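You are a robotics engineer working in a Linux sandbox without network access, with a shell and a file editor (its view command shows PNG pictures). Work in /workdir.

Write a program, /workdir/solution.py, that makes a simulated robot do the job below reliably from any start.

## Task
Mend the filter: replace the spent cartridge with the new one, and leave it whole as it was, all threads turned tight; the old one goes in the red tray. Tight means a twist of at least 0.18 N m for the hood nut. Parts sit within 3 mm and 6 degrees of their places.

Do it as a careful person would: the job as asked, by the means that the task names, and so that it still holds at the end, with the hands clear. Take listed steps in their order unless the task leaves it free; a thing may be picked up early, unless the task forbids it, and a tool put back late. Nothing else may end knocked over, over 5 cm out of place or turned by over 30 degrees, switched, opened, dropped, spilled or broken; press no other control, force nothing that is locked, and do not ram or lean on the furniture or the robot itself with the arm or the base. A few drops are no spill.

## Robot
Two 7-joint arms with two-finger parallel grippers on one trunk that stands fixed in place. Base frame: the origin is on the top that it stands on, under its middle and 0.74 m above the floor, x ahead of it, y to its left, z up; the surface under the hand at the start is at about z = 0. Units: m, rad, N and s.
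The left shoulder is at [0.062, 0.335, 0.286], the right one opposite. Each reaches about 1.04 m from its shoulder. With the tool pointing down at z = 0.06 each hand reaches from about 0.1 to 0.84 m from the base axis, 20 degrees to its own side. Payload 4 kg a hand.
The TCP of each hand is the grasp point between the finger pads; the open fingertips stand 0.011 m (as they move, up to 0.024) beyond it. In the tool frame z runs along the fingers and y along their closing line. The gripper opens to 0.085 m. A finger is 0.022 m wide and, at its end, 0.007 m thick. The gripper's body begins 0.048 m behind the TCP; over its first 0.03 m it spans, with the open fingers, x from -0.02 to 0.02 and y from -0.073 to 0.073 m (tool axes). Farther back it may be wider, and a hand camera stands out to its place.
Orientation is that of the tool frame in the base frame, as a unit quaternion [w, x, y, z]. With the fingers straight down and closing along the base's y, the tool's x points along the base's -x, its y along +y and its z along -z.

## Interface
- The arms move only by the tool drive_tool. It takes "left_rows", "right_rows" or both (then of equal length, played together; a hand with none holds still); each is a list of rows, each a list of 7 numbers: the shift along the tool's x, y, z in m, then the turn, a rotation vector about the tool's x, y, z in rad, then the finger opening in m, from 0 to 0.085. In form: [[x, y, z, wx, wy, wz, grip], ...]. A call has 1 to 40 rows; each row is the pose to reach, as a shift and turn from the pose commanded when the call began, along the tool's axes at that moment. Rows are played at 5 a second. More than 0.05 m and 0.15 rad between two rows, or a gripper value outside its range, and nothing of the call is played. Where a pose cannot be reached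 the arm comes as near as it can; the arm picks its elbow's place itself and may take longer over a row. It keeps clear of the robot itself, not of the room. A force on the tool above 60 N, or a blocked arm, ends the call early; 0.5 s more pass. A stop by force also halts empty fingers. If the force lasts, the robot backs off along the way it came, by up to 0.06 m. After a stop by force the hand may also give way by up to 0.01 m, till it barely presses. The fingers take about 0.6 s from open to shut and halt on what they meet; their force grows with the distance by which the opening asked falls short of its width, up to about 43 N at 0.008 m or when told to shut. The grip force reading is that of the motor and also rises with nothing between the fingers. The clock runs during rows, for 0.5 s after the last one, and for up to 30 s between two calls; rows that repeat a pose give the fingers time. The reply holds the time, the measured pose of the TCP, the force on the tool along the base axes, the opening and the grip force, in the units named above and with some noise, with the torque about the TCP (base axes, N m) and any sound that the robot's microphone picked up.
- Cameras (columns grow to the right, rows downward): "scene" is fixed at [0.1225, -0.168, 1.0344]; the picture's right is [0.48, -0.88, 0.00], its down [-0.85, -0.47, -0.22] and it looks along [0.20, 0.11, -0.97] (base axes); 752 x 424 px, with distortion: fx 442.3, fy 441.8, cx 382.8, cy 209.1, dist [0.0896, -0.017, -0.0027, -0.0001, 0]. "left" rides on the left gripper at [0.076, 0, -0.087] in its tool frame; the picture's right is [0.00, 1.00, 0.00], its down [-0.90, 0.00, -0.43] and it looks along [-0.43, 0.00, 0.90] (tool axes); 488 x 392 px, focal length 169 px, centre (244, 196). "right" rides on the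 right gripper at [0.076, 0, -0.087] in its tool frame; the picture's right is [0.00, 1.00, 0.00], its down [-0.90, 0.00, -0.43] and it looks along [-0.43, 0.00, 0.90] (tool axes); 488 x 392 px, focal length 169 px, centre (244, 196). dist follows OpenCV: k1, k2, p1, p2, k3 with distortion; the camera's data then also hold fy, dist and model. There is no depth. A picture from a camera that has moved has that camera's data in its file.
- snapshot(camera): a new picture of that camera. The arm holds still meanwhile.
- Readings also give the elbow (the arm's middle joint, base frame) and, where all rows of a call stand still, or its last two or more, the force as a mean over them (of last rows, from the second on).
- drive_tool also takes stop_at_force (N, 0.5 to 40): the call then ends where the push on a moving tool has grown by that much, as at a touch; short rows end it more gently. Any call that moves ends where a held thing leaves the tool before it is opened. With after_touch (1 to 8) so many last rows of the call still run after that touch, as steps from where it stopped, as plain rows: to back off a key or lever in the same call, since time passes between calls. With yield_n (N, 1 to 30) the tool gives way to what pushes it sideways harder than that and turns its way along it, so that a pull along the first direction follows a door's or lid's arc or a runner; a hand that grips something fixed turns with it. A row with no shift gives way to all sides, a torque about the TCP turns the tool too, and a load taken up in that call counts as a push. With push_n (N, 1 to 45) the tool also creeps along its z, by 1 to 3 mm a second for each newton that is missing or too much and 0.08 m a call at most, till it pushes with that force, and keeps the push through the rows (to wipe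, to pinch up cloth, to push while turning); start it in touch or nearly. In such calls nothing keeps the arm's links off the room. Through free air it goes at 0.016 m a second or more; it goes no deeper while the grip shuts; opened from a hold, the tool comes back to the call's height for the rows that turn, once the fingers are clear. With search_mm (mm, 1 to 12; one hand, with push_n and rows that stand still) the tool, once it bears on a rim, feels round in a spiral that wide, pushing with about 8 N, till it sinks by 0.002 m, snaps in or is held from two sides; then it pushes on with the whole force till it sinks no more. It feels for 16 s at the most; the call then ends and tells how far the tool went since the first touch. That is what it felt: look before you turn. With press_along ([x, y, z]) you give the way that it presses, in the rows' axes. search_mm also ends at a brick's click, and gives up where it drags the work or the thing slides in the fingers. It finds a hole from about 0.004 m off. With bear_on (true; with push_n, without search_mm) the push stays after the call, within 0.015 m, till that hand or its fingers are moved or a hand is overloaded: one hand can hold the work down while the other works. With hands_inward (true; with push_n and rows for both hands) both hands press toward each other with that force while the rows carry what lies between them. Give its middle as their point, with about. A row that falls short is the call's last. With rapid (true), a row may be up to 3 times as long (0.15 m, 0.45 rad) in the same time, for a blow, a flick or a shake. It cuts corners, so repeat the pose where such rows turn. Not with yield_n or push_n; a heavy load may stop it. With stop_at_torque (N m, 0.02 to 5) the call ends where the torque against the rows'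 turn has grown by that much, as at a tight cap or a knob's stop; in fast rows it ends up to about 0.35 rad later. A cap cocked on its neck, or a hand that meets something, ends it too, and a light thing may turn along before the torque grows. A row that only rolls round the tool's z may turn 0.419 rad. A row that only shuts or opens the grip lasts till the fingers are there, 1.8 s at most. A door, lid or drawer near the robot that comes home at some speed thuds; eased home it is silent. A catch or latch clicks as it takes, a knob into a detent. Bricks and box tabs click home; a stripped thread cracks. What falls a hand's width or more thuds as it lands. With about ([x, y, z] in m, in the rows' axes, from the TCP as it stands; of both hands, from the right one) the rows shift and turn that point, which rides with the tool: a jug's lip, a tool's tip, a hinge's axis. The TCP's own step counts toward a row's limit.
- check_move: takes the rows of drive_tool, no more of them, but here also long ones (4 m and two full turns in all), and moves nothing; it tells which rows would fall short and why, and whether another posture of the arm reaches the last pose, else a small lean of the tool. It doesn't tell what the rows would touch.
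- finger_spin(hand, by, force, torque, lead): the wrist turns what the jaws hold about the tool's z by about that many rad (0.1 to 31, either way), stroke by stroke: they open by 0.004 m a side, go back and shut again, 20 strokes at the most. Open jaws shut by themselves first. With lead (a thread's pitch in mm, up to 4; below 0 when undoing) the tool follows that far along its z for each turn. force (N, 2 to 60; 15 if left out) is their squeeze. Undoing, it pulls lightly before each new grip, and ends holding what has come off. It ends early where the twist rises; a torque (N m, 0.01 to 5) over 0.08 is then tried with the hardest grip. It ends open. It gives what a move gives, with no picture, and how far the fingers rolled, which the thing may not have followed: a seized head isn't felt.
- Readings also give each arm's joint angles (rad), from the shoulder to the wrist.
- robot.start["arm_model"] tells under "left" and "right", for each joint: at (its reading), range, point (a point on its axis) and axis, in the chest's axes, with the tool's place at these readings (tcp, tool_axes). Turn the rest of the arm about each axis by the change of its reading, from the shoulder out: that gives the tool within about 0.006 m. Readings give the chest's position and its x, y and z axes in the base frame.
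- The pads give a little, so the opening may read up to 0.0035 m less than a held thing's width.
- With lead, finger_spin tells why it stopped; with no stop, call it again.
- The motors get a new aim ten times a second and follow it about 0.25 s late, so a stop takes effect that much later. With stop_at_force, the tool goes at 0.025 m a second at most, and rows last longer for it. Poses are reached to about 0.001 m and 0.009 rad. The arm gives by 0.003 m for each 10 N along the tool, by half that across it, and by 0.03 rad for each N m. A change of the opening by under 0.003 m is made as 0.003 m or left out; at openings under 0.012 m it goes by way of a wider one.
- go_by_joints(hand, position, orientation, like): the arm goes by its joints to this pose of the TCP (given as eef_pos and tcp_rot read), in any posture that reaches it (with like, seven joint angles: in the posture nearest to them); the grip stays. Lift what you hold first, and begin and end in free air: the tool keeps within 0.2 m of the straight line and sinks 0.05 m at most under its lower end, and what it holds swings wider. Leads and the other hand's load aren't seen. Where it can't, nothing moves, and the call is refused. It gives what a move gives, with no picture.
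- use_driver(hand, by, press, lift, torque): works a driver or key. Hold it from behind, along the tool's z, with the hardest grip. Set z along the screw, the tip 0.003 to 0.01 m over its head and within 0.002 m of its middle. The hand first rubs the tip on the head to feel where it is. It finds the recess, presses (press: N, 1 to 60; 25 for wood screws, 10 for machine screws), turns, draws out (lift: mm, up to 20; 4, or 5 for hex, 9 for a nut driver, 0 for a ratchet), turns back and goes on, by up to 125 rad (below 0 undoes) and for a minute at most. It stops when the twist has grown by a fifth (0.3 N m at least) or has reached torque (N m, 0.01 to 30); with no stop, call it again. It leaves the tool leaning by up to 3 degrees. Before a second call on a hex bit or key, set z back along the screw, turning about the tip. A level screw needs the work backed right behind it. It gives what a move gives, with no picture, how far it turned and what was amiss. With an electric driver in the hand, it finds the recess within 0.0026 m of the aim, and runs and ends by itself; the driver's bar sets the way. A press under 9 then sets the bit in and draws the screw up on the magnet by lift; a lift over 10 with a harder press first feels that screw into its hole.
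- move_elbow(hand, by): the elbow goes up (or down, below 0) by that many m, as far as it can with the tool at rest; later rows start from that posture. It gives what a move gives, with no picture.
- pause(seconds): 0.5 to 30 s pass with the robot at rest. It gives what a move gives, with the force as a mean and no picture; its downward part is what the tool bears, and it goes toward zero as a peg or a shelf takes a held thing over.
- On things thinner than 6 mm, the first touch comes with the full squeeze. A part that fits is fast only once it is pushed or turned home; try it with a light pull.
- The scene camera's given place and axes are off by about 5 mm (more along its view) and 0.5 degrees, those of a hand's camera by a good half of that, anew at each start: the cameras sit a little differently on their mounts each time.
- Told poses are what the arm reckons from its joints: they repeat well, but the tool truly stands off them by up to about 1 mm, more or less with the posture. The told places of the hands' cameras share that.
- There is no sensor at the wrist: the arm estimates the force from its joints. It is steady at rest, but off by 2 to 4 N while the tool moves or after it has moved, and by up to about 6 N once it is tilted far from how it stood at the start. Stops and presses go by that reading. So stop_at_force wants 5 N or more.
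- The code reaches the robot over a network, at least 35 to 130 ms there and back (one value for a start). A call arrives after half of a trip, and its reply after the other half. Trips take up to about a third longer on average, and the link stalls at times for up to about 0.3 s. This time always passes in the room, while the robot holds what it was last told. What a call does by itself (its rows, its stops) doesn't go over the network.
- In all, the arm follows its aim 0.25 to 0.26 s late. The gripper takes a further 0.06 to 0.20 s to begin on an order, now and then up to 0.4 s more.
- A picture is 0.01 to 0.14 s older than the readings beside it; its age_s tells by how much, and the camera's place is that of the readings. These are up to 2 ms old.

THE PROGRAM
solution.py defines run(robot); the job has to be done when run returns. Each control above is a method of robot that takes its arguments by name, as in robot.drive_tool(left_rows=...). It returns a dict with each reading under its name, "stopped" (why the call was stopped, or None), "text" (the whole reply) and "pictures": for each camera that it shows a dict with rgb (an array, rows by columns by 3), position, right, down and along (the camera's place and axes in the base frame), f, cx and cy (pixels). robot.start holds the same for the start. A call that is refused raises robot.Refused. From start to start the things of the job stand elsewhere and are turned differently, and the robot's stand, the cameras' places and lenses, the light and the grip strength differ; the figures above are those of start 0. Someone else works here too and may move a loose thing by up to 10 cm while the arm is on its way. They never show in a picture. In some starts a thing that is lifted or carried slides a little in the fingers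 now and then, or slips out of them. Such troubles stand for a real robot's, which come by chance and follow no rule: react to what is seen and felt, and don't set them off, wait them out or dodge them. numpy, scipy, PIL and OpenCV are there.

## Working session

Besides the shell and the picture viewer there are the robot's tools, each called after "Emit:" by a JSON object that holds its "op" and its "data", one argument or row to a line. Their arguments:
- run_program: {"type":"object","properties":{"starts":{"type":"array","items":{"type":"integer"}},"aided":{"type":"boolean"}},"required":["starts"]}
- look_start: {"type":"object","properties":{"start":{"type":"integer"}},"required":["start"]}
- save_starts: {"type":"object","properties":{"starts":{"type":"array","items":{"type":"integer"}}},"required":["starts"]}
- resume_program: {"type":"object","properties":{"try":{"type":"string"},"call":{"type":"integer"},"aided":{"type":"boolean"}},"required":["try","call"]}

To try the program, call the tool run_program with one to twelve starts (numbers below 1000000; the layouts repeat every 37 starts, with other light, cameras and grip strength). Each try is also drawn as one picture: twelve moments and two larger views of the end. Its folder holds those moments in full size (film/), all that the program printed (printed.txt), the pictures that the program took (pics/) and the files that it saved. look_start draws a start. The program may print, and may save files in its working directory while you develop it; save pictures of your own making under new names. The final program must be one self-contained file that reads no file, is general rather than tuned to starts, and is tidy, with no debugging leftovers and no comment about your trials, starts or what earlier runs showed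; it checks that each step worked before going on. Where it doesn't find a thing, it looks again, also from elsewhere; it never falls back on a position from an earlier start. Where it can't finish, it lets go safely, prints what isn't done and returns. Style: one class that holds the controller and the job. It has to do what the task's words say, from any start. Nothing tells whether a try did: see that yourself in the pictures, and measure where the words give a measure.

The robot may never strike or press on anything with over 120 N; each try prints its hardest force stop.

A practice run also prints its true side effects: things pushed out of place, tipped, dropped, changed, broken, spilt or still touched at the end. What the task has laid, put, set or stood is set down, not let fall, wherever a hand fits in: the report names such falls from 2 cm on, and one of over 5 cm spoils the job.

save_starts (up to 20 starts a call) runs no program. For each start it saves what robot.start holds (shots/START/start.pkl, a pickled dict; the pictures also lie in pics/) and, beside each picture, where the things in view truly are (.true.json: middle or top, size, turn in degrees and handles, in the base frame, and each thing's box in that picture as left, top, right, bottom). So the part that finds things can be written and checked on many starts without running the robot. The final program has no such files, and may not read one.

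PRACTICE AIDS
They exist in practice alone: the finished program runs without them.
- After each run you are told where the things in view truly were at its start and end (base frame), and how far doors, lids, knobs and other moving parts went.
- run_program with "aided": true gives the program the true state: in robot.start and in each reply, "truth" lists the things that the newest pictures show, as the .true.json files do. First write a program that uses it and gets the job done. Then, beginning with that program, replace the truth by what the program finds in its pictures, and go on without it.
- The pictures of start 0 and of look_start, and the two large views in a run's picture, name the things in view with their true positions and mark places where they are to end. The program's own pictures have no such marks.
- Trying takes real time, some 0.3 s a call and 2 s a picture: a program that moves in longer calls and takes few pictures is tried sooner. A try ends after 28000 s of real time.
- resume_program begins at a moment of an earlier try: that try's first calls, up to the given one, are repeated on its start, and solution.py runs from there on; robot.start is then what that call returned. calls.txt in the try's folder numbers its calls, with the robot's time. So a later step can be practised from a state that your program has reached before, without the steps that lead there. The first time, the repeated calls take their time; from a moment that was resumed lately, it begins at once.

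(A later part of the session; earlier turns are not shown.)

```bash
cd /workdir && sed -n 1,480p dev/job.py
```

```text
# ---------------------------------------------------------------- the robot and its job

DOWN = frame(axes=np.diag([1.0, -1.0, -1.0]))
ASIDE = frame((0.045, 0, 0))            # from here, the camera has a free view of what was under the empty hand
BEHIND = frame((-0.075, 0, 0))          # and from here, of what was under the part in the hand
SHORT = frame((0, 0, -0.035))           # from here on, the fingers go straight along their length
UPPER_ARM, FOREARM, WRIST = 0.42, 0.314, 0.31  # the lengths from shoulder to elbow, on to the wrist, and on to the TCP
NEAR, FAR = 0.26, 0.72                  # the wrist's least and greatest distance from the shoulder
SWING = 0.75 * np.pi                    # how far the hand rolls to either side; at 0 its camera points outward
HOVER = 0.14                            # the empty hand clears the filter at this height
LEVEL = (0.01, 0.01, 0, 0, 0, 0.1)      # how a part that stands on the table may be off
LOOSE = (0.004,) * 3 + (0.1,) * 3       # and one that has fallen
PITCH, THREAD = 0.001, 0.006            # the thread's pitch, and how far a nut runs on it
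TIGHT, MARGIN = 0.18, 0.11              # the twist that counts as tight, and how much more is asked for
BEARING = 15                            # the push on a nut that keeps the filter from turning along
ENTRY = {"nut": 0.008, "hood": 0.02, "new cartridge": 0.038}  # how far a part goes down over its studs or into the tub


def grips(sides, width, jaws, ends, keep_upright=True):
    """Ways to take a part: from each of its like sides, with the fingers leaning by the given degrees from straight down
    and ending at the given place (mm). `rest` is how the part is then laid down, as nearly upright as may be."""
    width, jaws = width * MM, np.array(jaws, float)
    opening = min(1.2 * width + 0.009, 0.082)
    hand = gripper(np.eye(4), opening).shape
    found = []
    for lean, end in ends.items():
        along, down = (spin((-np.radians(angle), 0, 0)) @ (0, 0, -1) for angle in (lean, lean // 90 * 90))
        rest = frame(axes=[jaws, np.cross(jaws, down), -down]) if lean >= 90 else np.eye(4)
        detour = 6.0 * np.radians(lean) if keep_upright else 2.0 * (lean % 90 > 0)
        for yaw in np.arange(sides) * TURN / sides:
            for y in (jaws, -jaws):
                pose = frame(np.array(end) * MM - fingertip(width) * along, np.c_[np.cross(y, along), y, along])
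                found.append(Record(pose=upright(yaw=yaw) @ pose, rest=rest @ upright(yaw=-yaw), lean=lean, detour=detour,
                                    width=width, opening=opening, hand=hand))
    return found


ROUND_CARTRIDGE = {0: (0, 0, 40), 45: (0, 8, 36), 90: (0, 10, 28), 135: (0, 8, 20), 180: (0, 0, 16)}
GRIPS = {"nut": grips(12, 24, (1, 0, 0), {0: (0, 0, 26.4), 45: (0, -2.8, 32.2), 90: (0, -5, 35)})
         + grips(12, 15.5, (1, 0, 0), {135: (0, -2.8, 15.8), 180: (0, 0, 17)}),
         "hood": grips(1, 62, (0, 1, 0), {0: (0, 0, 7.7), 180: (0, 0, 16)})
         + grips(2, 62, (1, 0, 0), {45: (0, 15, 15), 90: (0, 14, 13), 135: (0, 18, 19)}),
         "new cartridge": grips(4, 50, (1, 0, 0), ROUND_CARTRIDGE) + grips(4, 56, (0, 0, 1), {90: (0, 10, 28)}),
         "spent cartridge": grips(4, 50, (1, 0, 0), ROUND_CARTRIDGE, False) + grips(4, 56, (0, 0, 1), {90: (0, 10, 28)}, False)}
NUT_GRIP = GRIPS["nut"][0]


def above(pose, height):
    return frame((*pose[:2, 3], height), pose[:3, :3])


def lifted(pose, rise):
    return above(pose, pose[2, 3] + rise)


def levelled(pose, height=0.0):
    return upright(*pose[:2, 3], height, heading(pose))


def tilt(tool):
    """The turn about a level axis that takes the tool from pointing straight down to the way it points."""
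    x, y, z = tool[:3, 2]
    return np.array([y, -x, 0]) * np.arccos(np.clip(-z, -1, 1)) / max(np.hypot(x, y), 1e-9)


def plumbed(tool):
    return frame(tool[:3, 3], spin(-tilt(tool)) @ tool[:3, :3])


def misfit(a, b):
    """How far two poses lie apart across the table, for a part about 0.1 m long."""
    return gap(a, b) + 0.05 * Rotation.from_matrix(a[:3, :3] @ b[:3, :3].T).magnitude()


class FilterJob:
    """Takes the filter apart, changes its cartridge and builds it up again. What goes amiss raises RuntimeError."""

    def __init__(self, robot):
        self.robot = robot
        start = robot.start
        self.arms = []
        for name in ("left", "right"):
            model = start["arm_model"][name]
            self.arms.append(Record(name=name, opening=min(start[name + "_width"], 0.085), mount=None, bias=np.zeros(3),
                                    shoulder=start["chest position"] + np.array(model["point"][1]) @ start["chest axes"],
                                    sense=np.sign(np.dot(model["axis"][6], model["tool_axes"][2]))))
        self.arm, self.held, self.hold, self.grip = None, None, None, None
        self.note(start)
        for arm in self.arms:
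            arm.goal, arm.camera = arm.tool, np.linalg.inv(arm.tool) @ make_view(start["pictures"][arm.name]).told
        # A part's seat is its place in the tub's frame; it is mounted while it sits there.
        self.tub = part("tub", seat=np.eye(4), mounted=True)
        self.hood = part("hood", seat=upright(z=0.046), mounted=True)
        self.nuts = [part("nut", seat=upright(x, 0, 0.052), mounted=True) for x in (0.058, -0.058)]
        self.spent = part("spent cartridge", seat=upright(z=0.008), mounted=True)
        self.new = part("new cartridge", seat=upright(z=0.008))
        self.tray = part("tray")
        self.leaflet = part("leaflet")
        self.parts = [self.hood, self.tub, *self.nuts, self.spent, self.new, self.tray, self.leaflet]
        self.surveyed, self.bad_spots, self.shunned, self.home = [], [], [], None

    # ------------------------------------------------------------ the job

    def run(self):
        steps = [("find the parts", self.survey),
                 ("take the first nut off", self.put_aside, self.nuts[0]),
                 ("take the second nut off", self.put_aside, self.nuts[1]),
                 ("take the hood off", self.put_aside, self.hood),
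                 ("put the spent cartridge in the tray", self.discard),
                 ("put the new cartridge in", self.put_on, self.new),
                 ("put the hood on", self.put_on, self.hood),
                 ("put the first nut on", self.put_on, self.nuts[0]),
                 ("tighten the first nut", self.tighten, self.nuts[0]),
                 ("put the second nut on", self.put_on, self.nuts[1]),
                 ("tighten the second nut", self.tighten, self.nuts[1]),
                 ("set the filter straight", self.straighten),
                 ("check the result", self.inspect)]
        for k, (name, *step) in enumerate(steps):
            if not self.insist(name, *step):
                self.give_up()
                print("Not done:", "; ".join(later[0] for later in steps[k:]))
                return
        print("The filter is mended.")

    def insist(self, name, step, *things):
        for attempt in range(8):
            try:
                if attempt:
                    self.draw_back()
                step(*things)
                return True
            except (RuntimeError, self.robot.Refused) as trouble:
                print(f"While trying to {name}: {trouble}")
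        return False

    def give_up(self):
        for step in (self.draw_back, self.park):
            try:
                step()
            except (RuntimeError, self.robot.Refused) as trouble:
                print(f"While letting go: {trouble}")

    def survey(self):
        """Finds the parts, and measures the filter and the hand's camera against each other."""
        pictures = self.robot.start["pictures"]
        self.surveyed = [make_view(pictures["scene"])] + [
            make_view(pictures[arm.name], screens=[gripper(arm.tool, arm.width)]) for arm in self.arms]
        for thing in (self.leaflet, self.tub, self.tray, self.new):
            if thing.pose is None:
                self.spot(thing, self.surveyed, 0.8)
        self.choose_arm(self.tub, self.tray, self.new)
        for thing in (self.tray, self.new):
            if thing.pose is None and not self.spot(thing, self.surveyed[3:], 0.8):
                self.seek(thing)
        self.choose_arm(self.tub, self.tray, self.new)

    def put_aside(self, thing):
        if thing.mounted:
            self.pick(thing, self.tub)
        self.stand_up(thing)

    def stand_up(self, thing):
        """Leaves a part standing on the table; one that has fallen over is righted a quarter turn at a time."""
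        for _ in range(7):
            self.park()
            if thing.fallen:
                self.locate(thing)
            if not thing.fallen:
                return
            self.pick(thing, thing)
        raise RuntimeError(f"the {thing.kind} doesn't come to stand upright")

    def discard(self):
        for _ in range(3):
            if self.held is self.spent and self.grip.lean % 90 == 0:
                break
            self.park()
            if self.spent.fallen:
                self.locate(self.spent)
            self.pick(self.spent, self.tray)

        def ground():
            out = self.tray.pose[:2, 3] - self.arm.shoulder[:2]
            reach = np.linalg.norm(out)
            shift = np.clip(np.clip(reach, NEAR, FAR - 0.03) - reach, -0.017, 0.017) * out / reach
            floor = upright(*shift, 0.004) @ self.tray.pose
            return min((turned(floor, k * TURN / 4) for k in range(4)), key=lambda pose: self.strain(self.laying(pose)))

        self.hover(self.tray, lambda: self.laying(ground()))
        self.set_down(ground())
        if self.spent.fallen:
            self.locate(self.spent)
        self.hover(self.tray, lambda: self.over(self.tray.pose, swing=np.clip(self.swing(), -SWING, SWING)))
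        if np.abs(apply(np.linalg.inv(self.tray.pose), self.middle(self.spent))).max() > 0.042:
            raise RuntimeError("the spent cartridge isn't in the tray")

    def put_on(self, thing):
        """Sets a part on its seat, or a nut on its stud."""
        if thing is self.new and not self.tub.oriented:
            self.park()
            self.orient(self.tub)
        if self.held is not thing or thing.fallen:
            self.stand_up(thing)
            self.pick(thing, self.tub, thing.seat)
        rest, entry = THREAD if thing.kind == "nut" else 0, ENTRY[thing.kind]

        def aim():
            seat = lifted(self.tub.pose @ thing.seat, rest)
            if thing.kind != "nut":
                return self.carrying(seat)
            across = heading(seat) + TURN / 4 + heading(self.hold)
            return self.handiest([self.carrying(upright(*seat[:3, 3], across + k * np.pi)) for k in (0, 1)])

        self.hover(self.tub, aim)
        if thing is self.new and not self.tub.oriented:
            raise RuntimeError("the tub has been moved")
        self.travel(aim())
        self.gauge(self.look(), self.tub, 0.003)
        for k in range(6):
            self.move(lifted(aim(), entry + 0.006), step=0.012)
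            self.gauge(self.look(), self.tub, 0.003)
            probe = frame(spin((0, 0, 2.4 * k)) @ (0.0006 * (k > 1), 0, 0)) @ aim()
            self.move(lifted(probe, entry + 0.003))
            if self.bear_down(probe):
                break
            self.move(lifted(self.arm.tool, 0.005), step=0.003)
        else:
            thing.fallen, thing.oriented, self.tub.oriented = True, False, False
            raise RuntimeError(f"the {thing.kind} doesn't go into its place")
        thing.mounted, self.held = True, None
        thing.pose = lifted(self.tub.pose @ thing.seat, rest)
        self.release()
        if not self.seated(thing):
            thing.mounted, thing.fallen = False, True
            raise RuntimeError(f"the {thing.kind} doesn't sit in its place")

    def seated(self, thing):
        view = self.look()
        if not self.spot(self.tub, [view]):
            view = self.hover(self.tub, lambda: self.over(self.tub.pose))
        seat = thing.pose
        fit([view], self.scene(), [([thing], (0.002, 0.002, 0.002, 0.02, 0.02, 0.05))])
        off = np.linalg.norm(thing.pose[:3, 3] - seat[:3, 3])
        thing.pose = seat
        return thing.fitted > 0.4 and off < 0.003

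    def straighten(self):
        """Slides the filter back to where it stood, if turning the nuts has shifted it."""
        self.hover(self.tub, lambda: self.over(self.tub.pose))
        if misfit(self.tub.pose, self.home) > 0.02:
            self.grasp(self.hood, self.home @ self.hood.seat)
            hold = np.linalg.inv(self.arm.tool) @ self.tub.pose
            self.move(self.home @ np.linalg.inv(hold), step=0.006, turn=0.05, stop_at_force=15)
            place(self.group(self.tub), levelled(self.arm.tool @ hold) @ self.hood.seat)
            self.release()
            self.home = self.tub.pose

    def inspect(self):
        self.hover(self.tub, lambda: self.handiest([self.over(self.tub.pose, yaw=heading(self.tub.pose) + k * TURN / 4)
                                                    for k in (-1, 1)]))
        for thing in (self.hood, *self.nuts):
            if not self.seated(thing):
                raise RuntimeError(f"the {thing.kind} doesn't sit in its place")
        self.move(self.leaned(above(self.arm.tool, 0.22)))

    # ------------------------------------------------------------ the nuts

    def roll(self, angle, opening, turn=0.4, sink=(0.0, 0.0), **options):
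        """Sets the opening, then rolls the hand clockwise about its own axis while it sinks from one depth to another."""
        first = int(opening == self.arm.opening and angle != 0)
        self.arm.opening = opening
        shares = np.linspace(0, 1, int(np.ceil(abs(angle) / turn)) + 1)[first:]
        if self.drive([frame((0, 0, np.interp(t, (0, 1), sink)), spin((0, 0, angle * t))) for t in shares], **options):
            raise RuntimeError("the hand was stopped while it rolled")

    def rise(self, nut):
        return nut.pose[2, 3] - nut.seat[2, 3]

    def round_nut(self, nut, swing):
        return self.over(nut.pose, nut.pose[2, 3] + NUT_GRIP.pose[2, 3], swing=swing)

    def regrip(self, nut, swing):
        """Lets go of a nut on its stud, rolls back and closes on it anew, centred by eye."""
        if abs(self.swing() - swing) > 0.1:
            self.roll(self.swing() - swing, NUT_GRIP.opening)
            self.gauge(self.look(), self.tub)
            self.move(self.round_nut(nut, swing))
        self.squeeze(nut, 0.021)

    def stroke(self, nut, angle, **options):
        """Turns the gripped nut along its thread; the hand leans on it a little, so that the filter stays put."""
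        sink, lean = PITCH * angle / TURN, 0.0 if "push_n" in options else 0.0012
        nut.pose = above(nut.pose, nut.seat[2, 3] + np.clip(self.rise(nut) - sink, 0, THREAD))
        self.roll(angle, self.arm.opening, sink=(lean, lean + sink), **{"turn": 0.3, **options})

    def unscrew(self, nut):
        """Undoes a nut, and ends holding it just over its stud."""
        self.grip = NUT_GRIP
        self.hover(nut, lambda: self.round_nut(nut, -SWING), True)
        self.reach_for(nut, lambda: self.round_nut(nut, -SWING))
        if self.rise(nut) < 0.0001:
            self.squeeze(nut, 0.0)
            self.stroke(nut, -0.8, turn=0.1, push_n=BEARING)
        for _ in range(int((THREAD - self.rise(nut)) / PITCH * np.pi / SWING) + 2):
            self.regrip(nut, -SWING)
            self.stroke(nut, -2 * SWING)
        self.take(nut)
        self.move(lifted(self.arm.goal, 0.012), step=0.004)
        group = self.group(self.tub)
        before = group[0].pose
        fit([self.look()], self.scene(), [(group, (0.004, 0.004, 0.004, 0.05, 0.05, 0.05))], (6, 4, 3, 2, 1.5))
        rise = (self.tub.pose @ nut.seat)[2, 3] - nut.seat[2, 3]
        place(group, before)
        if rise > 0.004:
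            self.move(lifted(self.arm.goal, -0.012), step=0.003)
            nut.mounted, nut.pose = True, lifted(self.tub.pose @ nut.seat, THREAD - PITCH)
            self.release()
            raise RuntimeError("the nut still held its stud")

    def tighten(self, nut):
        """Runs a nut down, then bears on it and turns it in small steps till the twist is enough."""
        self.grip = NUT_GRIP
        self.hover(nut, lambda: self.round_nut(nut, SWING), True)
        self.reach_for(nut, lambda: self.round_nut(nut, SWING))
        while self.rise(nut) > 1.2 * PITCH:
            self.regrip(nut, SWING)
            self.stroke(nut, 2 * SWING)
        readings, slides = [], 0
        for _ in range(8):
            self.regrip(nut, SWING)
            self.roll(0, 0.0)
            while self.swing() > -SWING:
                before = heading(self.tub.pose)
                self.stroke(nut, 0.21, turn=0.07, push_n=BEARING)
                readings.append(self.arm.twist)
                if not self.spot(self.tub, [self.look()]):
                    raise RuntimeError("the filter isn't seen under the hand")
                slid = wrap(before - heading(self.tub.pose)) > 0.04
                slides += slid
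                if slid or readings[-1] - np.percentile(readings, 40) > TIGHT + MARGIN / 2:
                    break
            # The reading has an offset that stays while the arm is at rest: what drops as the fingers open is the twist.
            self.roll(0, NUT_GRIP.opening)
            twist = readings[-1] - self.arm.twist
            # Pressed on the table like this, the filter itself turns only under a twist well above the one asked for.
            if twist > TIGHT + MARGIN or slides > 1:
                print(f"A nut is tight; the twist on it read {twist:.2f} N m.")
                nut.pose = self.tub.pose @ nut.seat
                self.release()
                return
        raise RuntimeError("the nut doesn't get tight")

    # ------------------------------------------------------------ taking and leaving parts

    def pick(self, thing, to, seat=None):
        """Takes a part up, held so that the same hand can bring it to another part, or to a seat on that."""
        self.choose_arm(thing, to)
        if thing.kind == "nut" and thing.mounted:
            self.unscrew(thing)
        else:
            self.grasp(thing, None if seat is None or thing.kind == "nut" else to.pose @ seat)
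            self.take(thing)
        self.move(self.leaned(above(self.arm.goal, self.safe_height())), step=0.012)

    def grasp(self, thing, goal):
        """Closes the fingers on a part, in a way that also suits the pose it is to be brought to."""
        def cost(grip):
            there = 0 if goal is None else self.strain(goal @ grip.pose) - self.strain(thing.pose @ grip.pose)
            return self.awkwardness(thing, thing.pose, grip) + max(there, 0)

        def aim():
            self.grip = min((grip for grip in GRIPS[thing.kind] if thing.fallen or grip.lean == 0), key=cost)
            return self.leaned(thing.pose @ self.grip.pose)

        for _ in range(3):
            if thing is self.new and not (thing.oriented or thing.fallen):
                self.orient(thing)
            self.hover(thing, aim, True)
            if thing is not self.new or thing.oriented or thing.fallen:
                break
        else:
            raise RuntimeError(f"the {thing.kind} doesn't stay where it is")
        hold = np.linalg.inv(thing.pose) @ aim()
        self.reach_for(thing, lambda: thing.pose @ hold)
        self.squeeze(thing, self.grip.width - 0.008)
        self.gauge(self.look(), thing)

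    def reach_for(self, thing, aim):
        """Lowers the open hand round a part."""
        if misfit(aim() @ SHORT, self.arm.tool) > 0.002:
            self.move(above(aim() @ SHORT, self.arm.tool[2, 3]))
        for short in (SHORT, np.eye(4)):
            if self.feel(aim() @ short, 0.005, 10):
                self.shunned.append(aim())
                raise RuntimeError(f"the fingers met something on their way to the {thing.kind}")
            self.gauge(self.look(), thing)
        self.move(aim())

    def squeeze(self, thing, opening):
        self.roll(0, opening)
        if not -0.0025 < self.arm.width - self.grip.width < 0.0055:
            raise RuntimeError(f"the fingers didn't close on the {thing.kind}")

    def take(self, thing):
        self.held, self.hold, thing.mounted = thing, np.linalg.inv(self.arm.tool) @ thing.pose, False

    def carrying(self, pose):
        """The tool's pose that puts the held part at a pose."""
        return pose @ np.linalg.inv(self.hold)

    def bear_down(self, tool):
        """Lowers the held part till it bears, and tells whether that was at the given pose of the tool."""
        for _ in range(3):
            height = self.arm.tool[2, 3]
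            if not self.move(lifted(tool, -0.007), step=0.002, stop_at_force=7):
                return False
            if self.arm.tool[2, 3] < tool[2, 3] + 0.0025:
                return True
            if self.arm.tool[2, 3] > height - 0.006:
                return False
        return False

    def laying(self, ground):
        """The tool's pose that lays the held part down, as its grip allows, at a pose on a level surface."""
        rest = ground @ self.grip.rest
        rest[:2, 3] -= self.middle(self.held, rest)[:2] - ground[:2, 3]
        tool = self.leaned(self.carrying(rest), strict=False)
        return lifted(tool, ground[2, 3] - lowest(self.held, tool @ self.hold))

    def set_down(self, ground):
        thing = self.held
        self.travel(self.laying(ground))
        doubtful = not self.gauge_hold(self.look())
        tool = self.laying(ground)
        touched = self.feel(lifted(tool, 0.008), 0.005, 10) or self.feel(lifted(tool, -0.025), 0.002, 7)
        rise = self.arm.tool[2, 3] - tool[2, 3]
        if not touched or rise > 0.02:
            raise RuntimeError(f"the {thing.kind} didn't come to rest where it should")
        self.release()
        thing.fallen = self.grip.lean >= 90 or doubtful or abs(rise) > 0.005
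        if not thing.fallen:
            thing.pose = levelled(thing.pose, ground[2, 3])
            thing.fallen = not self.spot(thing, [self.look()])

    def release(self):
        self.held = None
        if self.arm.opening < self.arm.width - 0.001:
            self.roll(0, min(self.arm.width + 0.016, 0.085))
        if slant(self.arm.tool) > 0.3 and self.arm.tool[2, 3] < HOVER - 0.01:
            self.move(self.arm.tool @ SHORT, step=0.015)
        self.move(above(self.arm.tool, max(self.arm.tool[2, 3], HOVER)), step=0.015)

    def park(self):
        """Lays the held part on a free spot of the table, so that it can be taken again."""
        thing = self.held
        if thing is None:
            return

        def cost(ground):
            tool = self.laying(ground)
            total = self.strain(tool) + self.crowding(tool, self.grip, thing) + 10 * gap(ground, self.tub.pose)
            if self.grip.lean >= 90 and thing is not self.spent:
                onward = [grip for grip in GRIPS[thing.kind] if grip.lean == self.grip.lean // 90 * 90 - 45]
                total += min(self.awkwardness(thing, tool @ self.hold, grip) for grip in onward)
            return total

        ground = min((upright(*spot, 0, k * TURN / 12) for spot in self.free_spots(thing) for k in range(12)), key=cost)
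        self.bad_spots.append(ground[:2, 3])
        self.set_down(ground)
        self.bad_spots.pop()

    def free_spots(self, thing):
        """A few bare places near the filter, with as much room as may be for a part and for the hand that takes it."""
        wanted = {"nut": 0.06, "hood": 0.095}.get(thing.kind, 0.08) + 0.03 * (self.grip.lean > 0)
        span = np.arange(-0.4, 0.4, 0.005)
        places = lattice(span, span) + self.tub.pose[:2, 3]
        free = np.any([bare_table(view, places) for view in self.surveyed], 0)
        clear = cv2.distanceTransform(free.astype(np.uint8), cv2.DIST_L2, 5)[::3, ::3].ravel() * 0.005
```

```bash
cd /workdir && sed -n 480,925p dev/job.py
```

```text
        clear = cv2.distanceTransform(free.astype(np.uint8), cv2.DIST_L2, 5)[::3, ::3].ravel() * 0.005
        places = places[::3, ::3].reshape(-1, 2)
        near = KDTree(self.outlines([thing])[:, :2]).query(places)[0]
        room = np.minimum.reduce([clear + 0.02, near, [self.room(np.r_[p, 0]) for p in places]])
        reach = np.linalg.norm(places - self.arm.shoulder[:2], axis=1)
        cost = np.linalg.norm(places - self.tub.pose[:2, 3], axis=1) + 10 * np.maximum(wanted - room, 0)
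        good = (room > 0.04) & (reach > NEAR + 0.03) & (reach < FAR - 0.04) & (places[:, 0] > 0.1)
        spots = []
        for spot in places[good][np.argsort(cost[good])]:
            if len(spots) < 6 and all(np.linalg.norm(spot - p) > 0.05 for p in spots + self.bad_spots):
                spots.append(spot)
        if not spots:
            raise RuntimeError(f"there is no free spot for the {thing.kind}")
        return spots

    def draw_back(self):
        """Gets the hand clear after a mishap; a part that it holds stays in it."""
        if self.arm is not None and self.held is None:
            self.release()
        elif self.arm is not None:
            self.move(above(self.arm.tool, max(self.safe_height(), self.arm.tool[2, 3])), step=0.012)

    # ------------------------------------------------------------ looking

    def scene(self):
        return [thing for thing in self.parts if thing.pose is not None]

    def outlines(self, group, around=None):
        """Points on the edges of all parts but some; only the near ones, if a point is given."""
        points = np.vstack([apply(t.pose, t.shape.points[::3]) for t in besides(self.scene(), group)])
        distances = np.zeros(len(points)) if around is None else np.linalg.norm(points - around, axis=1)
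        return points[distances < max(distances.min() + MM, 0.13)]

    def group(self, thing):
        """The parts that move together with a part, the most telling one first."""
        return [t for t in self.parts if t.mounted] if thing.mounted else [thing]

    @staticmethod
    def middle(thing, pose=None):
        return apply(thing.pose if pose is None else pose, (0, 0, thing.shape.corners[:, 2].max() / 2))

    def look(self):
        arm = self.arm
        picture = self.robot.snapshot(camera=arm.name)["pictures"][arm.name]
        view = make_view(picture, np.eye(4) if arm.mount is None else arm.mount)
        tool = view.told @ np.linalg.inv(arm.camera)
        shift = tool[:3, 3] - arm.tool[:3, 3]
        arm.tool, arm.goal, arm.bias = tool, frame(shift) @ arm.goal, arm.bias + shift
        view.screens = [gripper(arm.tool, arm.width)]
        if self.held is not None:
            self.held.pose = arm.tool @ self.hold
        return view

    def spot(self, thing, views, radius=0.0):
        """Looks for a part within a radius of where it is thought to be, and tells whether it is there."""
        group = self.group(thing)
        lead, known = group[0], thing.pose is not None
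        others = besides(self.scene(), group)
        for member in group if not known else ():
            member.pose = upright(0.45, 0.1) @ (LEANING if member is self.leaflet else member.seat if member.mounted else np.eye(4))
        spread = {"leaflet": (0.02, 0, 0, 0, 0, 0), "tray": (0,) * 6}.get(thing.kind, LEVEL)
        start = best = lead.pose
        record = 0.0
        for view in views:
            screens = view.screens + besides(others, [self.tray])
            for score, pose in search(view, group, screens, start[:2, 3] if radius else None, radius):
                if score >= LOOKS[lead.kind].sure[0]:
                    place(group, pose)
                    fit([view], others + group, [(group, spread)])
                    if lead.fitted >= LOOKS[lead.kind].sure[1] and score + lead.fitted > record:
                        record, best = score + lead.fitted, lead.pose
            place(group, start)
        place(group, best)
        for member in group:
            if not record and not known:
                member.pose = None
            elif record and (not known or gap(start, best) > 0.025):
                member.oriented = False
                self.home = member.pose if member is self.tub else self.home
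        return record > 0

    def gauge_hold(self, view):
        """Measures how the held part sits in the fingers, in which it may have slid, and tells whether that is clear."""
        results = []
        for pose in [lifted(self.held.pose, -drop) for drop in (0, 0.003, 0.006, 0.009)]:
            self.held.pose, jaws = pose, Record(shape=None, pose=self.arm.tool)
            fit([view], self.scene(), [([jaws, self.held], (0.001, 0.0005, 0.001, 0.005, 0.02, 0.005))])
            results.append((self.held.fitted - 0.02 * len(results), self.held.pose))
        self.held.fitted, self.held.pose = max(results, key=lambda r: r[0])
        self.take(self.held)
        return self.held.fitted > 0.3

    def gauge(self, view, thing=None, turn=0.05):
        """Measures the held part, and another one that has hardly moved."""
        if self.held is not None and not self.gauge_hold(view) and self.held is not self.spent:
            self.held.fallen = True
            raise RuntimeError(f"the {self.held.kind} isn't clearly seen in the fingers")
        if thing is not None:
            group, before = self.group(thing), thing.pose
            movers = [(group, np.array(LOOSE) / 3 if thing.fallen else (0.003, 0.003, 0, 0, 0, turn))]
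            if thing is self.tub and self.hood.mounted:
                movers.append(([self.hood], (0.0003, 0.0003, 0, 0, 0, 0.004)))
            fit([view], self.scene(), movers)
            share = group[0].fitted
            found = share > 0.45 or not thing.fallen and (self.spot(thing, [view]) or self.spot(thing, [view], 0.06))
            if not found and share < 0.3:
                raise RuntimeError(f"the {group[0].kind} isn't seen where it should be")
            if gap(thing.pose, before) > 0.009:
                raise RuntimeError(f"the {thing.kind} has been moved")

    def hover(self, thing, aim, opened=False):
        """Brings the hand over the pose that aim gives, and follows the part there if it has been moved."""
        for _ in range(4):
            target = aim()
            if opened:
                self.arm.opening = self.grip.opening
            self.travel(target if self.held is None else self.outlook(target))
            if thing.fallen:
                return None
            view = self.look()
            if self.held is not None:
                self.gauge(view)
            if self.spot(thing, [view]) or self.spot(thing, [view], 0.14):
                if misfit(aim(), target) < 0.02:
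                    return view
            elif thing.mounted or thing is self.tray:
                self.seek(thing)
            else:
                thing.fallen = True
                raise RuntimeError(f"the {thing.kind} no longer stands where it stood")
        raise RuntimeError(f"the {thing.kind} doesn't stay where it is")

    def outlook(self, tool):
        """A pose from which the camera sees the place that the held part hides at a pose of the tool."""
        options = [self.over(tool, tool[2, 3], yaw=heading(tool) + yaw) @ BEHIND for yaw in (0, 1.5, -1.5)]
        return min(options, key=lambda option: self.strain(option) + abs(wrap(heading(option) - heading(tool))))

    def locate(self, thing):
        """Finds how a part lies that may have fallen, from pictures taken all round it."""
        self.draw_back()
        known = thing.pose
        centre, found = self.middle(thing), False
        for k in range(12):
            tools = [self.over(frame(centre), 0.165, swing=swing) @ ASIDE for swing in np.linspace(1, -1, 4) * SWING]
            views = []
            for tool in tools[::1 if self.swing() > 0 else -1]:
                if self.strain(self.leaned(tool, strict=False)) < 3:
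                    self.arm.opening = 0.085
                    self.travel(tool, 0.165)
                    views.append(self.look())
            merit = self.make_out(thing, views, centre, 0.06 if found else 0.2) if len(views) > 1 else 0
            if merit > 1.0 and found or merit > 1.2 and gap(frame(self.middle(thing)), frame(centre)) < 0.05:
                break
            found = merit > 1.0
            centre = self.middle(thing) if found else self.middle(thing, known) + spin((0, 0, 2.4 * k)) @ (0.15, 0, 0)
        else:
            thing.pose = known
            raise RuntimeError(f"the {thing.kind} isn't to be found")
        thing.oriented = False
        if thing is self.hood and thing.pose[:3, 0] @ known[:3, 0] < 0:
            thing.pose = thing.pose @ upright(yaw=np.pi)
        if thing.pose[2, 2] > 0.997 and thing.pose[2, 3] < 0.002:
            thing.pose, thing.fallen = levelled(thing.pose), False

    def make_out(self, thing, views, centre, radius):
        """Sets a fallen part to the pose that suits some pictures best, and tells how well that is, from 0 to 2."""
        record, best, others = 0.0, thing.pose, besides(self.scene(), [thing])
        screens = [t for t in besides(others, [self.hood, self.tray]) if t.kind == "nut" or not t.mounted]
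        for score, pose in search_fallen(views, thing, screens, centre, radius):
            for thing.pose in face_up(views, others, thing, pose) if "cartridge" in thing.kind else [pose]:
                fit(views, self.scene(), [([thing], LOOSE)])
                if score > 0.4 and score + thing.fitted > record:
                    record, best = score + thing.fitted, thing.pose
        if thing.kind == "nut":
            best = best @ upright(yaw=-np.arctan2(best[2, 0], best[2, 1]))
        thing.pose = best
        return record

    def seek(self, thing):
        """Looks for a missing part from higher up, and then from other places."""
        near = next((t.pose for t in (thing, self.tub) if t.pose is not None), self.arm.tool)
        for turn in (0, 0.5, -0.5):
            out = spin((0, 0, turn)) @ (near[:3, 3] - self.arm.shoulder) * (1, 1, 0)
            middle = frame(self.arm.shoulder + out * np.clip(1, *np.array([0.33, 0.55]) / np.linalg.norm(out)))
            for swing in (0, 2.1, -2.1):
                tool = self.over(middle, 0.24, swing=swing)
                if self.strain(tool) < np.pi:
                    self.travel(tool, 0.24)
                    views = [self.look(), make_view(self.robot.snapshot(camera="scene")["pictures"]["scene"])]
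                    if self.spot(thing, views, 0.8 if thing.pose is None else 0.2 + 0.4 * abs(turn)):
                        return
        raise RuntimeError(f"the {thing.kind} isn't to be found")

    def read_front(self, thing, views):
        """Turns the model of a keyed part the right way round, if its marks show."""
        yaws = np.arange(0, TURN - 0.1, LOOKS[thing.kind].period)
        poses = [turned(thing.pose, yaw) for yaw in yaws]
        signs = np.max([mark_shares(view, self.scene(), TUB_LABEL, poses) if thing is self.tub
                        else [front_signs(view, self.scene(), pose) for pose in poses] for view in views], 0)
        if max(signs) > sorted(signs)[-2] + 0.15:
            yaw = yaws[np.argmax(signs)]
            if thing is self.tub:
                self.home = turned(self.home, yaw)
                for other in besides(self.parts, [thing, self.new, self.tray, self.leaflet]):
                    other.seat = upright(yaw=-yaw) @ other.seat
            thing.pose, thing.oriented = turned(thing.pose, yaw), True

    def orient(self, thing):
        """Looks at a keyed part from one side after another, till it shows which way it faces."""
        tried = []

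        def aim():
            tools = [self.over(thing.pose, yaw=heading(thing.pose) + k * TURN / 8) @ ASIDE for k in range(8)]
            costs = [self.strain(tool) + 4 * sum(misfit(tool, old) < 0.02 for old in tried) for tool in tools]
            return tools[np.argmin(costs + np.tile([2, 0], 4))]

        for _ in range(7):
            self.read_front(thing, [self.hover(thing, aim)])
            if thing.oriented:
                return
            tried.append(self.arm.tool)
        raise RuntimeError(f"it isn't to be seen which way the {thing.kind} faces")

    def calibrate(self):
        """Finds how the hand's camera sits on its mount, from views of the filter from all round."""
        arm = self.arm
        if self.tub.pose is None:
            self.seek(self.tub)
        group, views, poses, cameras = self.group(self.tub), [], [], []
        for swing in np.linspace(1, -1, 4) * SWING * np.sign(self.swing()):
            views.append(self.hover(self.tub, lambda: self.over(self.tub.pose, swing=swing) @ ASIDE))
            poses.append(group[0].pose)
            cameras.append(np.linalg.inv(frame(-arm.bias) @ arm.tool) @ views[-1].told)
        middle = blend(poses)
        if max(misfit(pose, middle) for pose in poses) > 0.012:
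            raise RuntimeError("the filter has been moved")
        shift = np.mean([(middle - pose)[:3, 3] @ view.pose[:3, :3] for view, pose in zip(views, poses)], 0)
        for view in views:
            view.pose = view.told @ frame(shift)
        place(group, middle)
        fit(views, self.scene(), [(group, LEVEL), (views, (0.003,) * 3 + (0.006,) * 3)], (3, 2, 2, 1.5, 1.5))
        if self.tub.fitted < 0.45:
            raise RuntimeError("the views of the filter don't agree")
        arm.mount, arm.camera = np.linalg.inv(views[0].told) @ views[0].pose, blend(cameras)
        self.surveyed += views
        self.read_front(self.tub, views)

    # ------------------------------------------------------------ where the hands may go

    def choose_arm(self, *things):
        """Sets an arm that reaches these parts to work, and gets the other one out of its way."""
        things = [thing for thing in things if thing.pose is not None]
        places = np.array([thing.pose[:3, 3] for thing in things] or [self.arms[0].tool[:3, 3]])
        slack = np.array([0.07 * (thing is self.tray) for thing in things] or [0])

        def margin(arm):
            reach = np.linalg.norm((places - arm.shoulder)[:, :2], axis=1)
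            return min(*(reach + slack - NEAR), *(FAR - 0.02 + slack - reach), self.before_leaflet(arm.shoulder * (1, 1, 0)) / 4)

        if self.arm is None or margin(self.arm) < -0.04:
            self.arm = max(self.arms, key=lambda arm: min(margin(arm), 0.03))
        self.stow(besides(self.arms, [self.arm])[0], np.vstack([places, *[t.pose[:3, 3] for t in self.scene()[:-1]]]))
        if self.arm.mount is None:
            self.calibrate()

    def stow(self, idle, places):
        worker = self.arm
        swept = np.vstack([worker.shoulder + t * (places - worker.shoulder) for t in (0.5, 0.75, 1)])[:, :2]

        def distance(place):
            return min(np.linalg.norm(swept - place[:2], axis=1).min(), 0.34)

        options = [idle.shoulder * (1, 1, 0) + spin((0, 0, a)) @ (0.29, 0, 0.36) for a in np.arange(-1.5, 1.55, 0.1)]
        options = [p for p in options if self.leaflet.pose is not None and self.before_leaflet(p * (1, 1, 0)) > -0.07]
        best = max(options, key=lambda p: distance(p) - 0.05 * np.linalg.norm(p - idle.tool[:3, 3]), default=None)
        if best is not None and distance(idle.tool[:3, 3]) < min(distance(best) - 0.03, 0.28):
            self.arm = idle
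            try:
                self.travel(self.over(frame(best), swing=np.clip(self.swing(), -SWING, SWING)), best[2])
            finally:
                self.arm = worker

    def before_leaflet(self, point):
        """How far a point lies in front of the leaflet, which leans toward the wall."""
        return 1.0 if self.leaflet.pose is None else apply(np.linalg.inv(self.leaflet.pose), point)[2]

    def room(self, point):
        """How far a point is from the leaflet, the arms' feet and the post between them."""
        feet = [np.linalg.norm(arm.shoulder[:2] - point[:2]) - (0.07 if arm is self.arm else 0.09) for arm in self.arms]
        return min(self.before_leaflet(point), np.linalg.norm(point[:2]) - 0.07, *feet)

    def posture(self, tool):
        """How the arm stands at a pose of the tool, with its elbow up: how far it reaches, and how much its wrist bends."""
        way = apply(tool, (0, 0, -WRIST)) - self.arm.shoulder
        reach, side = np.linalg.norm(way), np.array([-way[1], way[0], 0]) / np.linalg.norm(way[:2])
        dip = np.arccos(np.clip((reach ** 2 + FOREARM ** 2 - UPPER_ARM ** 2) / (2 * reach * FOREARM), -1, 1))
        return reach, np.arccos(np.clip(tool[:3, 2] @ spin(dip * side) @ way / reach, -1, 1))

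    def strain(self, tool):
        """How awkward a pose of the tool is: its swing, and more where the arm is at its limits or the hand lacks room."""
        points = apply(tool, [(0.105, 0, -0.08), (0, 0.075, -0.05), (0, -0.075, -0.05), (0, 0, -WRIST)])
        room = min(min(self.room(point), point[2]) - girth for point, girth in zip(points, (0.02, 0.02, 0.02, 0.07)))
        (reach, bend), swing = self.posture(tool), abs(self.swing(tool))
        return swing + 20 * max(swing - 2.5, 0) + 150 * max(-room, 0) + 100 * max(NEAR - reach, reach - FAR, 0) \
            + 40 * max(bend - 1.8, 0) + 5 * sum(misfit(tool, pose) < 0.024 for pose in self.shunned)

    def crowding(self, tool, grip, thing):
        """More strain for a pose at which the hand, opened for a part, would come close to the other parts or the table."""
        free = clearance(Record(shape=grip.hand, pose=tool), self.outlines(self.group(thing), apply(tool, (0, 0, -0.06))))
        return 500 * (max(0.007 - free, 0) + max(-apply(tool, grip.hand.corners)[:, 2].min(), 0))

    def awkwardness(self, thing, pose, grip):
        """How ill a grip suits a part at a pose."""
        tool = pose @ grip.pose
        if tool[2, 2] > -0.55:
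            return np.inf
        return self.strain(tool) + self.crowding(tool, grip, thing) + grip.detour

    def handiest(self, tools):
        return min(tools, key=self.strain)

    def azimuth(self, pose):
        return np.arctan2(*(pose[:3, 3] - self.arm.shoulder)[1::-1])

    def swing(self, tool=None):
        """How far a pose of the tool, or else the tool as it stands, is rolled from the middle of its range."""
        if tool is None:
            return wrap(self.swing(self.arm.tool) + self.arm.roll) - self.arm.roll
        return wrap(heading(plumbed(tool)) - self.azimuth(tool))

    def over(self, pose, height=HOVER, yaw=None, swing=None):
        """The tool pointing down over a pose, at a yaw or a swing, or else in the handiest way."""
        if yaw is None and swing is None:
            return self.handiest([self.over(pose, height, swing=s) for s in np.linspace(-2, 2, 9)])
        return upright(*pose[:2, 3], height, self.azimuth(pose) + swing if yaw is None else yaw) @ DOWN

    def leaned(self, tool, strict=True):
        """A pose of the tool, leaning about the TCP as little as it takes for the arm to reach it."""
        axis = spin((0, 0, self.azimuth(tool))) @ (0, 1, 0)
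        for lean in sorted(np.arange(-15, 16) * 0.02, key=abs):
            option = frame(tool[:3, 3], spin(lean * axis) @ tool[:3, :3])
            if NEAR < self.posture(option)[0] < FAR:
                return option
        if strict:
            raise RuntimeError("that is out of the arm's reach")
        return tool

    def safe_height(self):
        """The height at which the hand, and what it holds, clears everything on the table."""
        top = max([apply(t.pose, t.shape.corners)[:, 2].max() for t in besides(self.scene(), [self.held, self.leaflet])] + [0])
        hang = 0.025
        if self.held is not None:
            hang = max(self.arm.tool[2, 3] - lowest(self.held, self.held.pose), -lowest(self.held, DOWN @ self.hold))
        return max(top + hang + 0.02, HOVER)

    # ------------------------------------------------------------ moving

    def note(self, reply):
        for arm in self.arms:
            turn = Rotation.from_quat(np.roll(reply[arm.name + "_tcp_rot"], -1))
            arm.tool = frame(reply[arm.name + "_eef_pos"] + arm.bias, turn.as_matrix())
            arm.width, arm.roll = reply[arm.name + "_width"], arm.sense * reply[arm.name + "_joint angles"][6]
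            arm.twist = reply[arm.name + "_wrist_torque"][2]
        if self.held is not None:
            self.held.pose = self.arm.tool @ self.hold

    def drive(self, poses, **options):
        """Plays poses that are given in the tool's frame, and tells why it was stopped, if it was."""
        arm = self.arm
        rows = [[*map(float, pose[:3, 3]), *map(float, turn), float(arm.opening)] for pose, turn in zip(poses, self.turns(poses))]
        reply = self.robot.drive_tool(**{arm.name + "_rows": rows}, **options)
        self.note(reply)
        # A move lands a little beside the commanded pose, and it is that which the next rows start from.
        goal = arm.goal @ poses[-1]
        reached = not reply["stopped"] and np.linalg.norm(goal[:3, 3] - arm.tool[:3, 3]) < 0.0015
        arm.goal = blend([goal, arm.tool], (0.7, 0.3)) if reached else arm.tool
        if self.held is not None and arm.width < self.grip.width - 0.0025:
            thing, self.held = self.held, None
            thing.pose, thing.fallen = levelled(thing.pose), True
            raise RuntimeError(f"the {thing.kind} slipped out of the fingers")
        return reply["stopped"]

    @staticmethod
    def turns(poses):
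        """The poses' rotation vectors, going on past half a turn."""
        turns = np.array([Rotation.from_matrix(pose[:3, :3]).as_rotvec() for pose in poses])
        turns[:, 2] = np.unwrap(turns[:, 2])
        return turns

    def move(self, target, step=0.04, turn=0.14, **options):
        """Goes straight to a pose, rolling the way that the wrist allows, and tells whether a touch stopped it."""
        for _ in range(4):
            start, plumb = self.arm.goal, plumbed(self.arm.goal)
            shift, tip = target[:3, 3] - start[:3, 3], tilt(target) - tilt(start)
            yaw = wrap(heading(plumbed(target)) - heading(plumb))
            if gap(target, start) > 0.02 or abs(yaw) > 0.3:
                about = self.swing(target) - self.swing() + wrap(self.azimuth(target) - self.azimuth(start))
                yaw = about + wrap(yaw - about)
            angle = abs(yaw) + 1.5 * np.linalg.norm(tip)
            count = int(max(np.linalg.norm(shift) / step, angle / turn)) + 1
            way = [frame(start[:3, 3] + t * shift, spin(tilt(start) + t * tip) @ spin((0, 0, t * yaw)) @ plumb[:3, :3])
                   for t in np.arange(1, count + 1)[:39] / count if t * angle < 2.9]
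            stopped = self.drive([np.linalg.inv(start) @ pose for pose in way + way[-1:]], **options)
            if stopped and "stop_at_force" in options:
                return True
            if stopped:
                raise RuntimeError(stopped)
            if len(way) == count and np.linalg.norm(self.arm.tool[:3, 3] - target[:3, 3]) < 0.006:
                return False
        self.shunned.append(target)
        raise RuntimeError("the arm doesn't get to where it should")

    def feel(self, target, step, force):
        """Goes slowly to a pose, and tells whether something stands in the way; a stop that doesn't repeat is none."""
        for _ in range(4):
            before = self.arm.tool[:3, 3]
            if not self.move(target, step=step, stop_at_force=force):
                return False
            if np.linalg.norm(self.arm.tool[:3, 3] - before) < 0.003:
                break
        return True

    def travel(self, target, height=0.0):
        """Goes over a pose of the tool, by way of a safe height and round the arm's own foot; it tilts only on the spot."""
        height = max(self.safe_height(), height)
        if self.arm.tool[2, 3] < height - 0.005:
            self.move(self.leaned(above(self.arm.tool, height)), step=0.02)
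        if misfit(self.arm.tool, target) > 0.02:
            if slant(self.arm.tool) > 0.35:
                self.move(self.leaned(plumbed(self.arm.tool)))
            if slant(target) > 0.35:
                self.travel(plumbed(target), height)
        halfway = ((self.arm.tool + target)[:3, 3] / 2 - self.arm.shoulder) * (1, 1, 0)
        if np.linalg.norm(halfway) < NEAR and abs(wrap(self.azimuth(target) - self.azimuth(self.arm.tool))) > 0.8:
            way = frame(self.arm.shoulder + halfway / np.linalg.norm(halfway) * (NEAR + 0.04))
            self.move(self.over(way, self.arm.tool[2, 3], swing=(self.swing() + self.swing(target)) / 2))
        if self.arm.tool[2, 3] > height + 0.03:
            self.move(self.leaned(above(target, self.arm.tool[2, 3])))
        self.move(self.leaned(above(target, height)), step=0.04 if self.held is None else 0.03)


def run(robot):
    FilterJob(robot).run()
```

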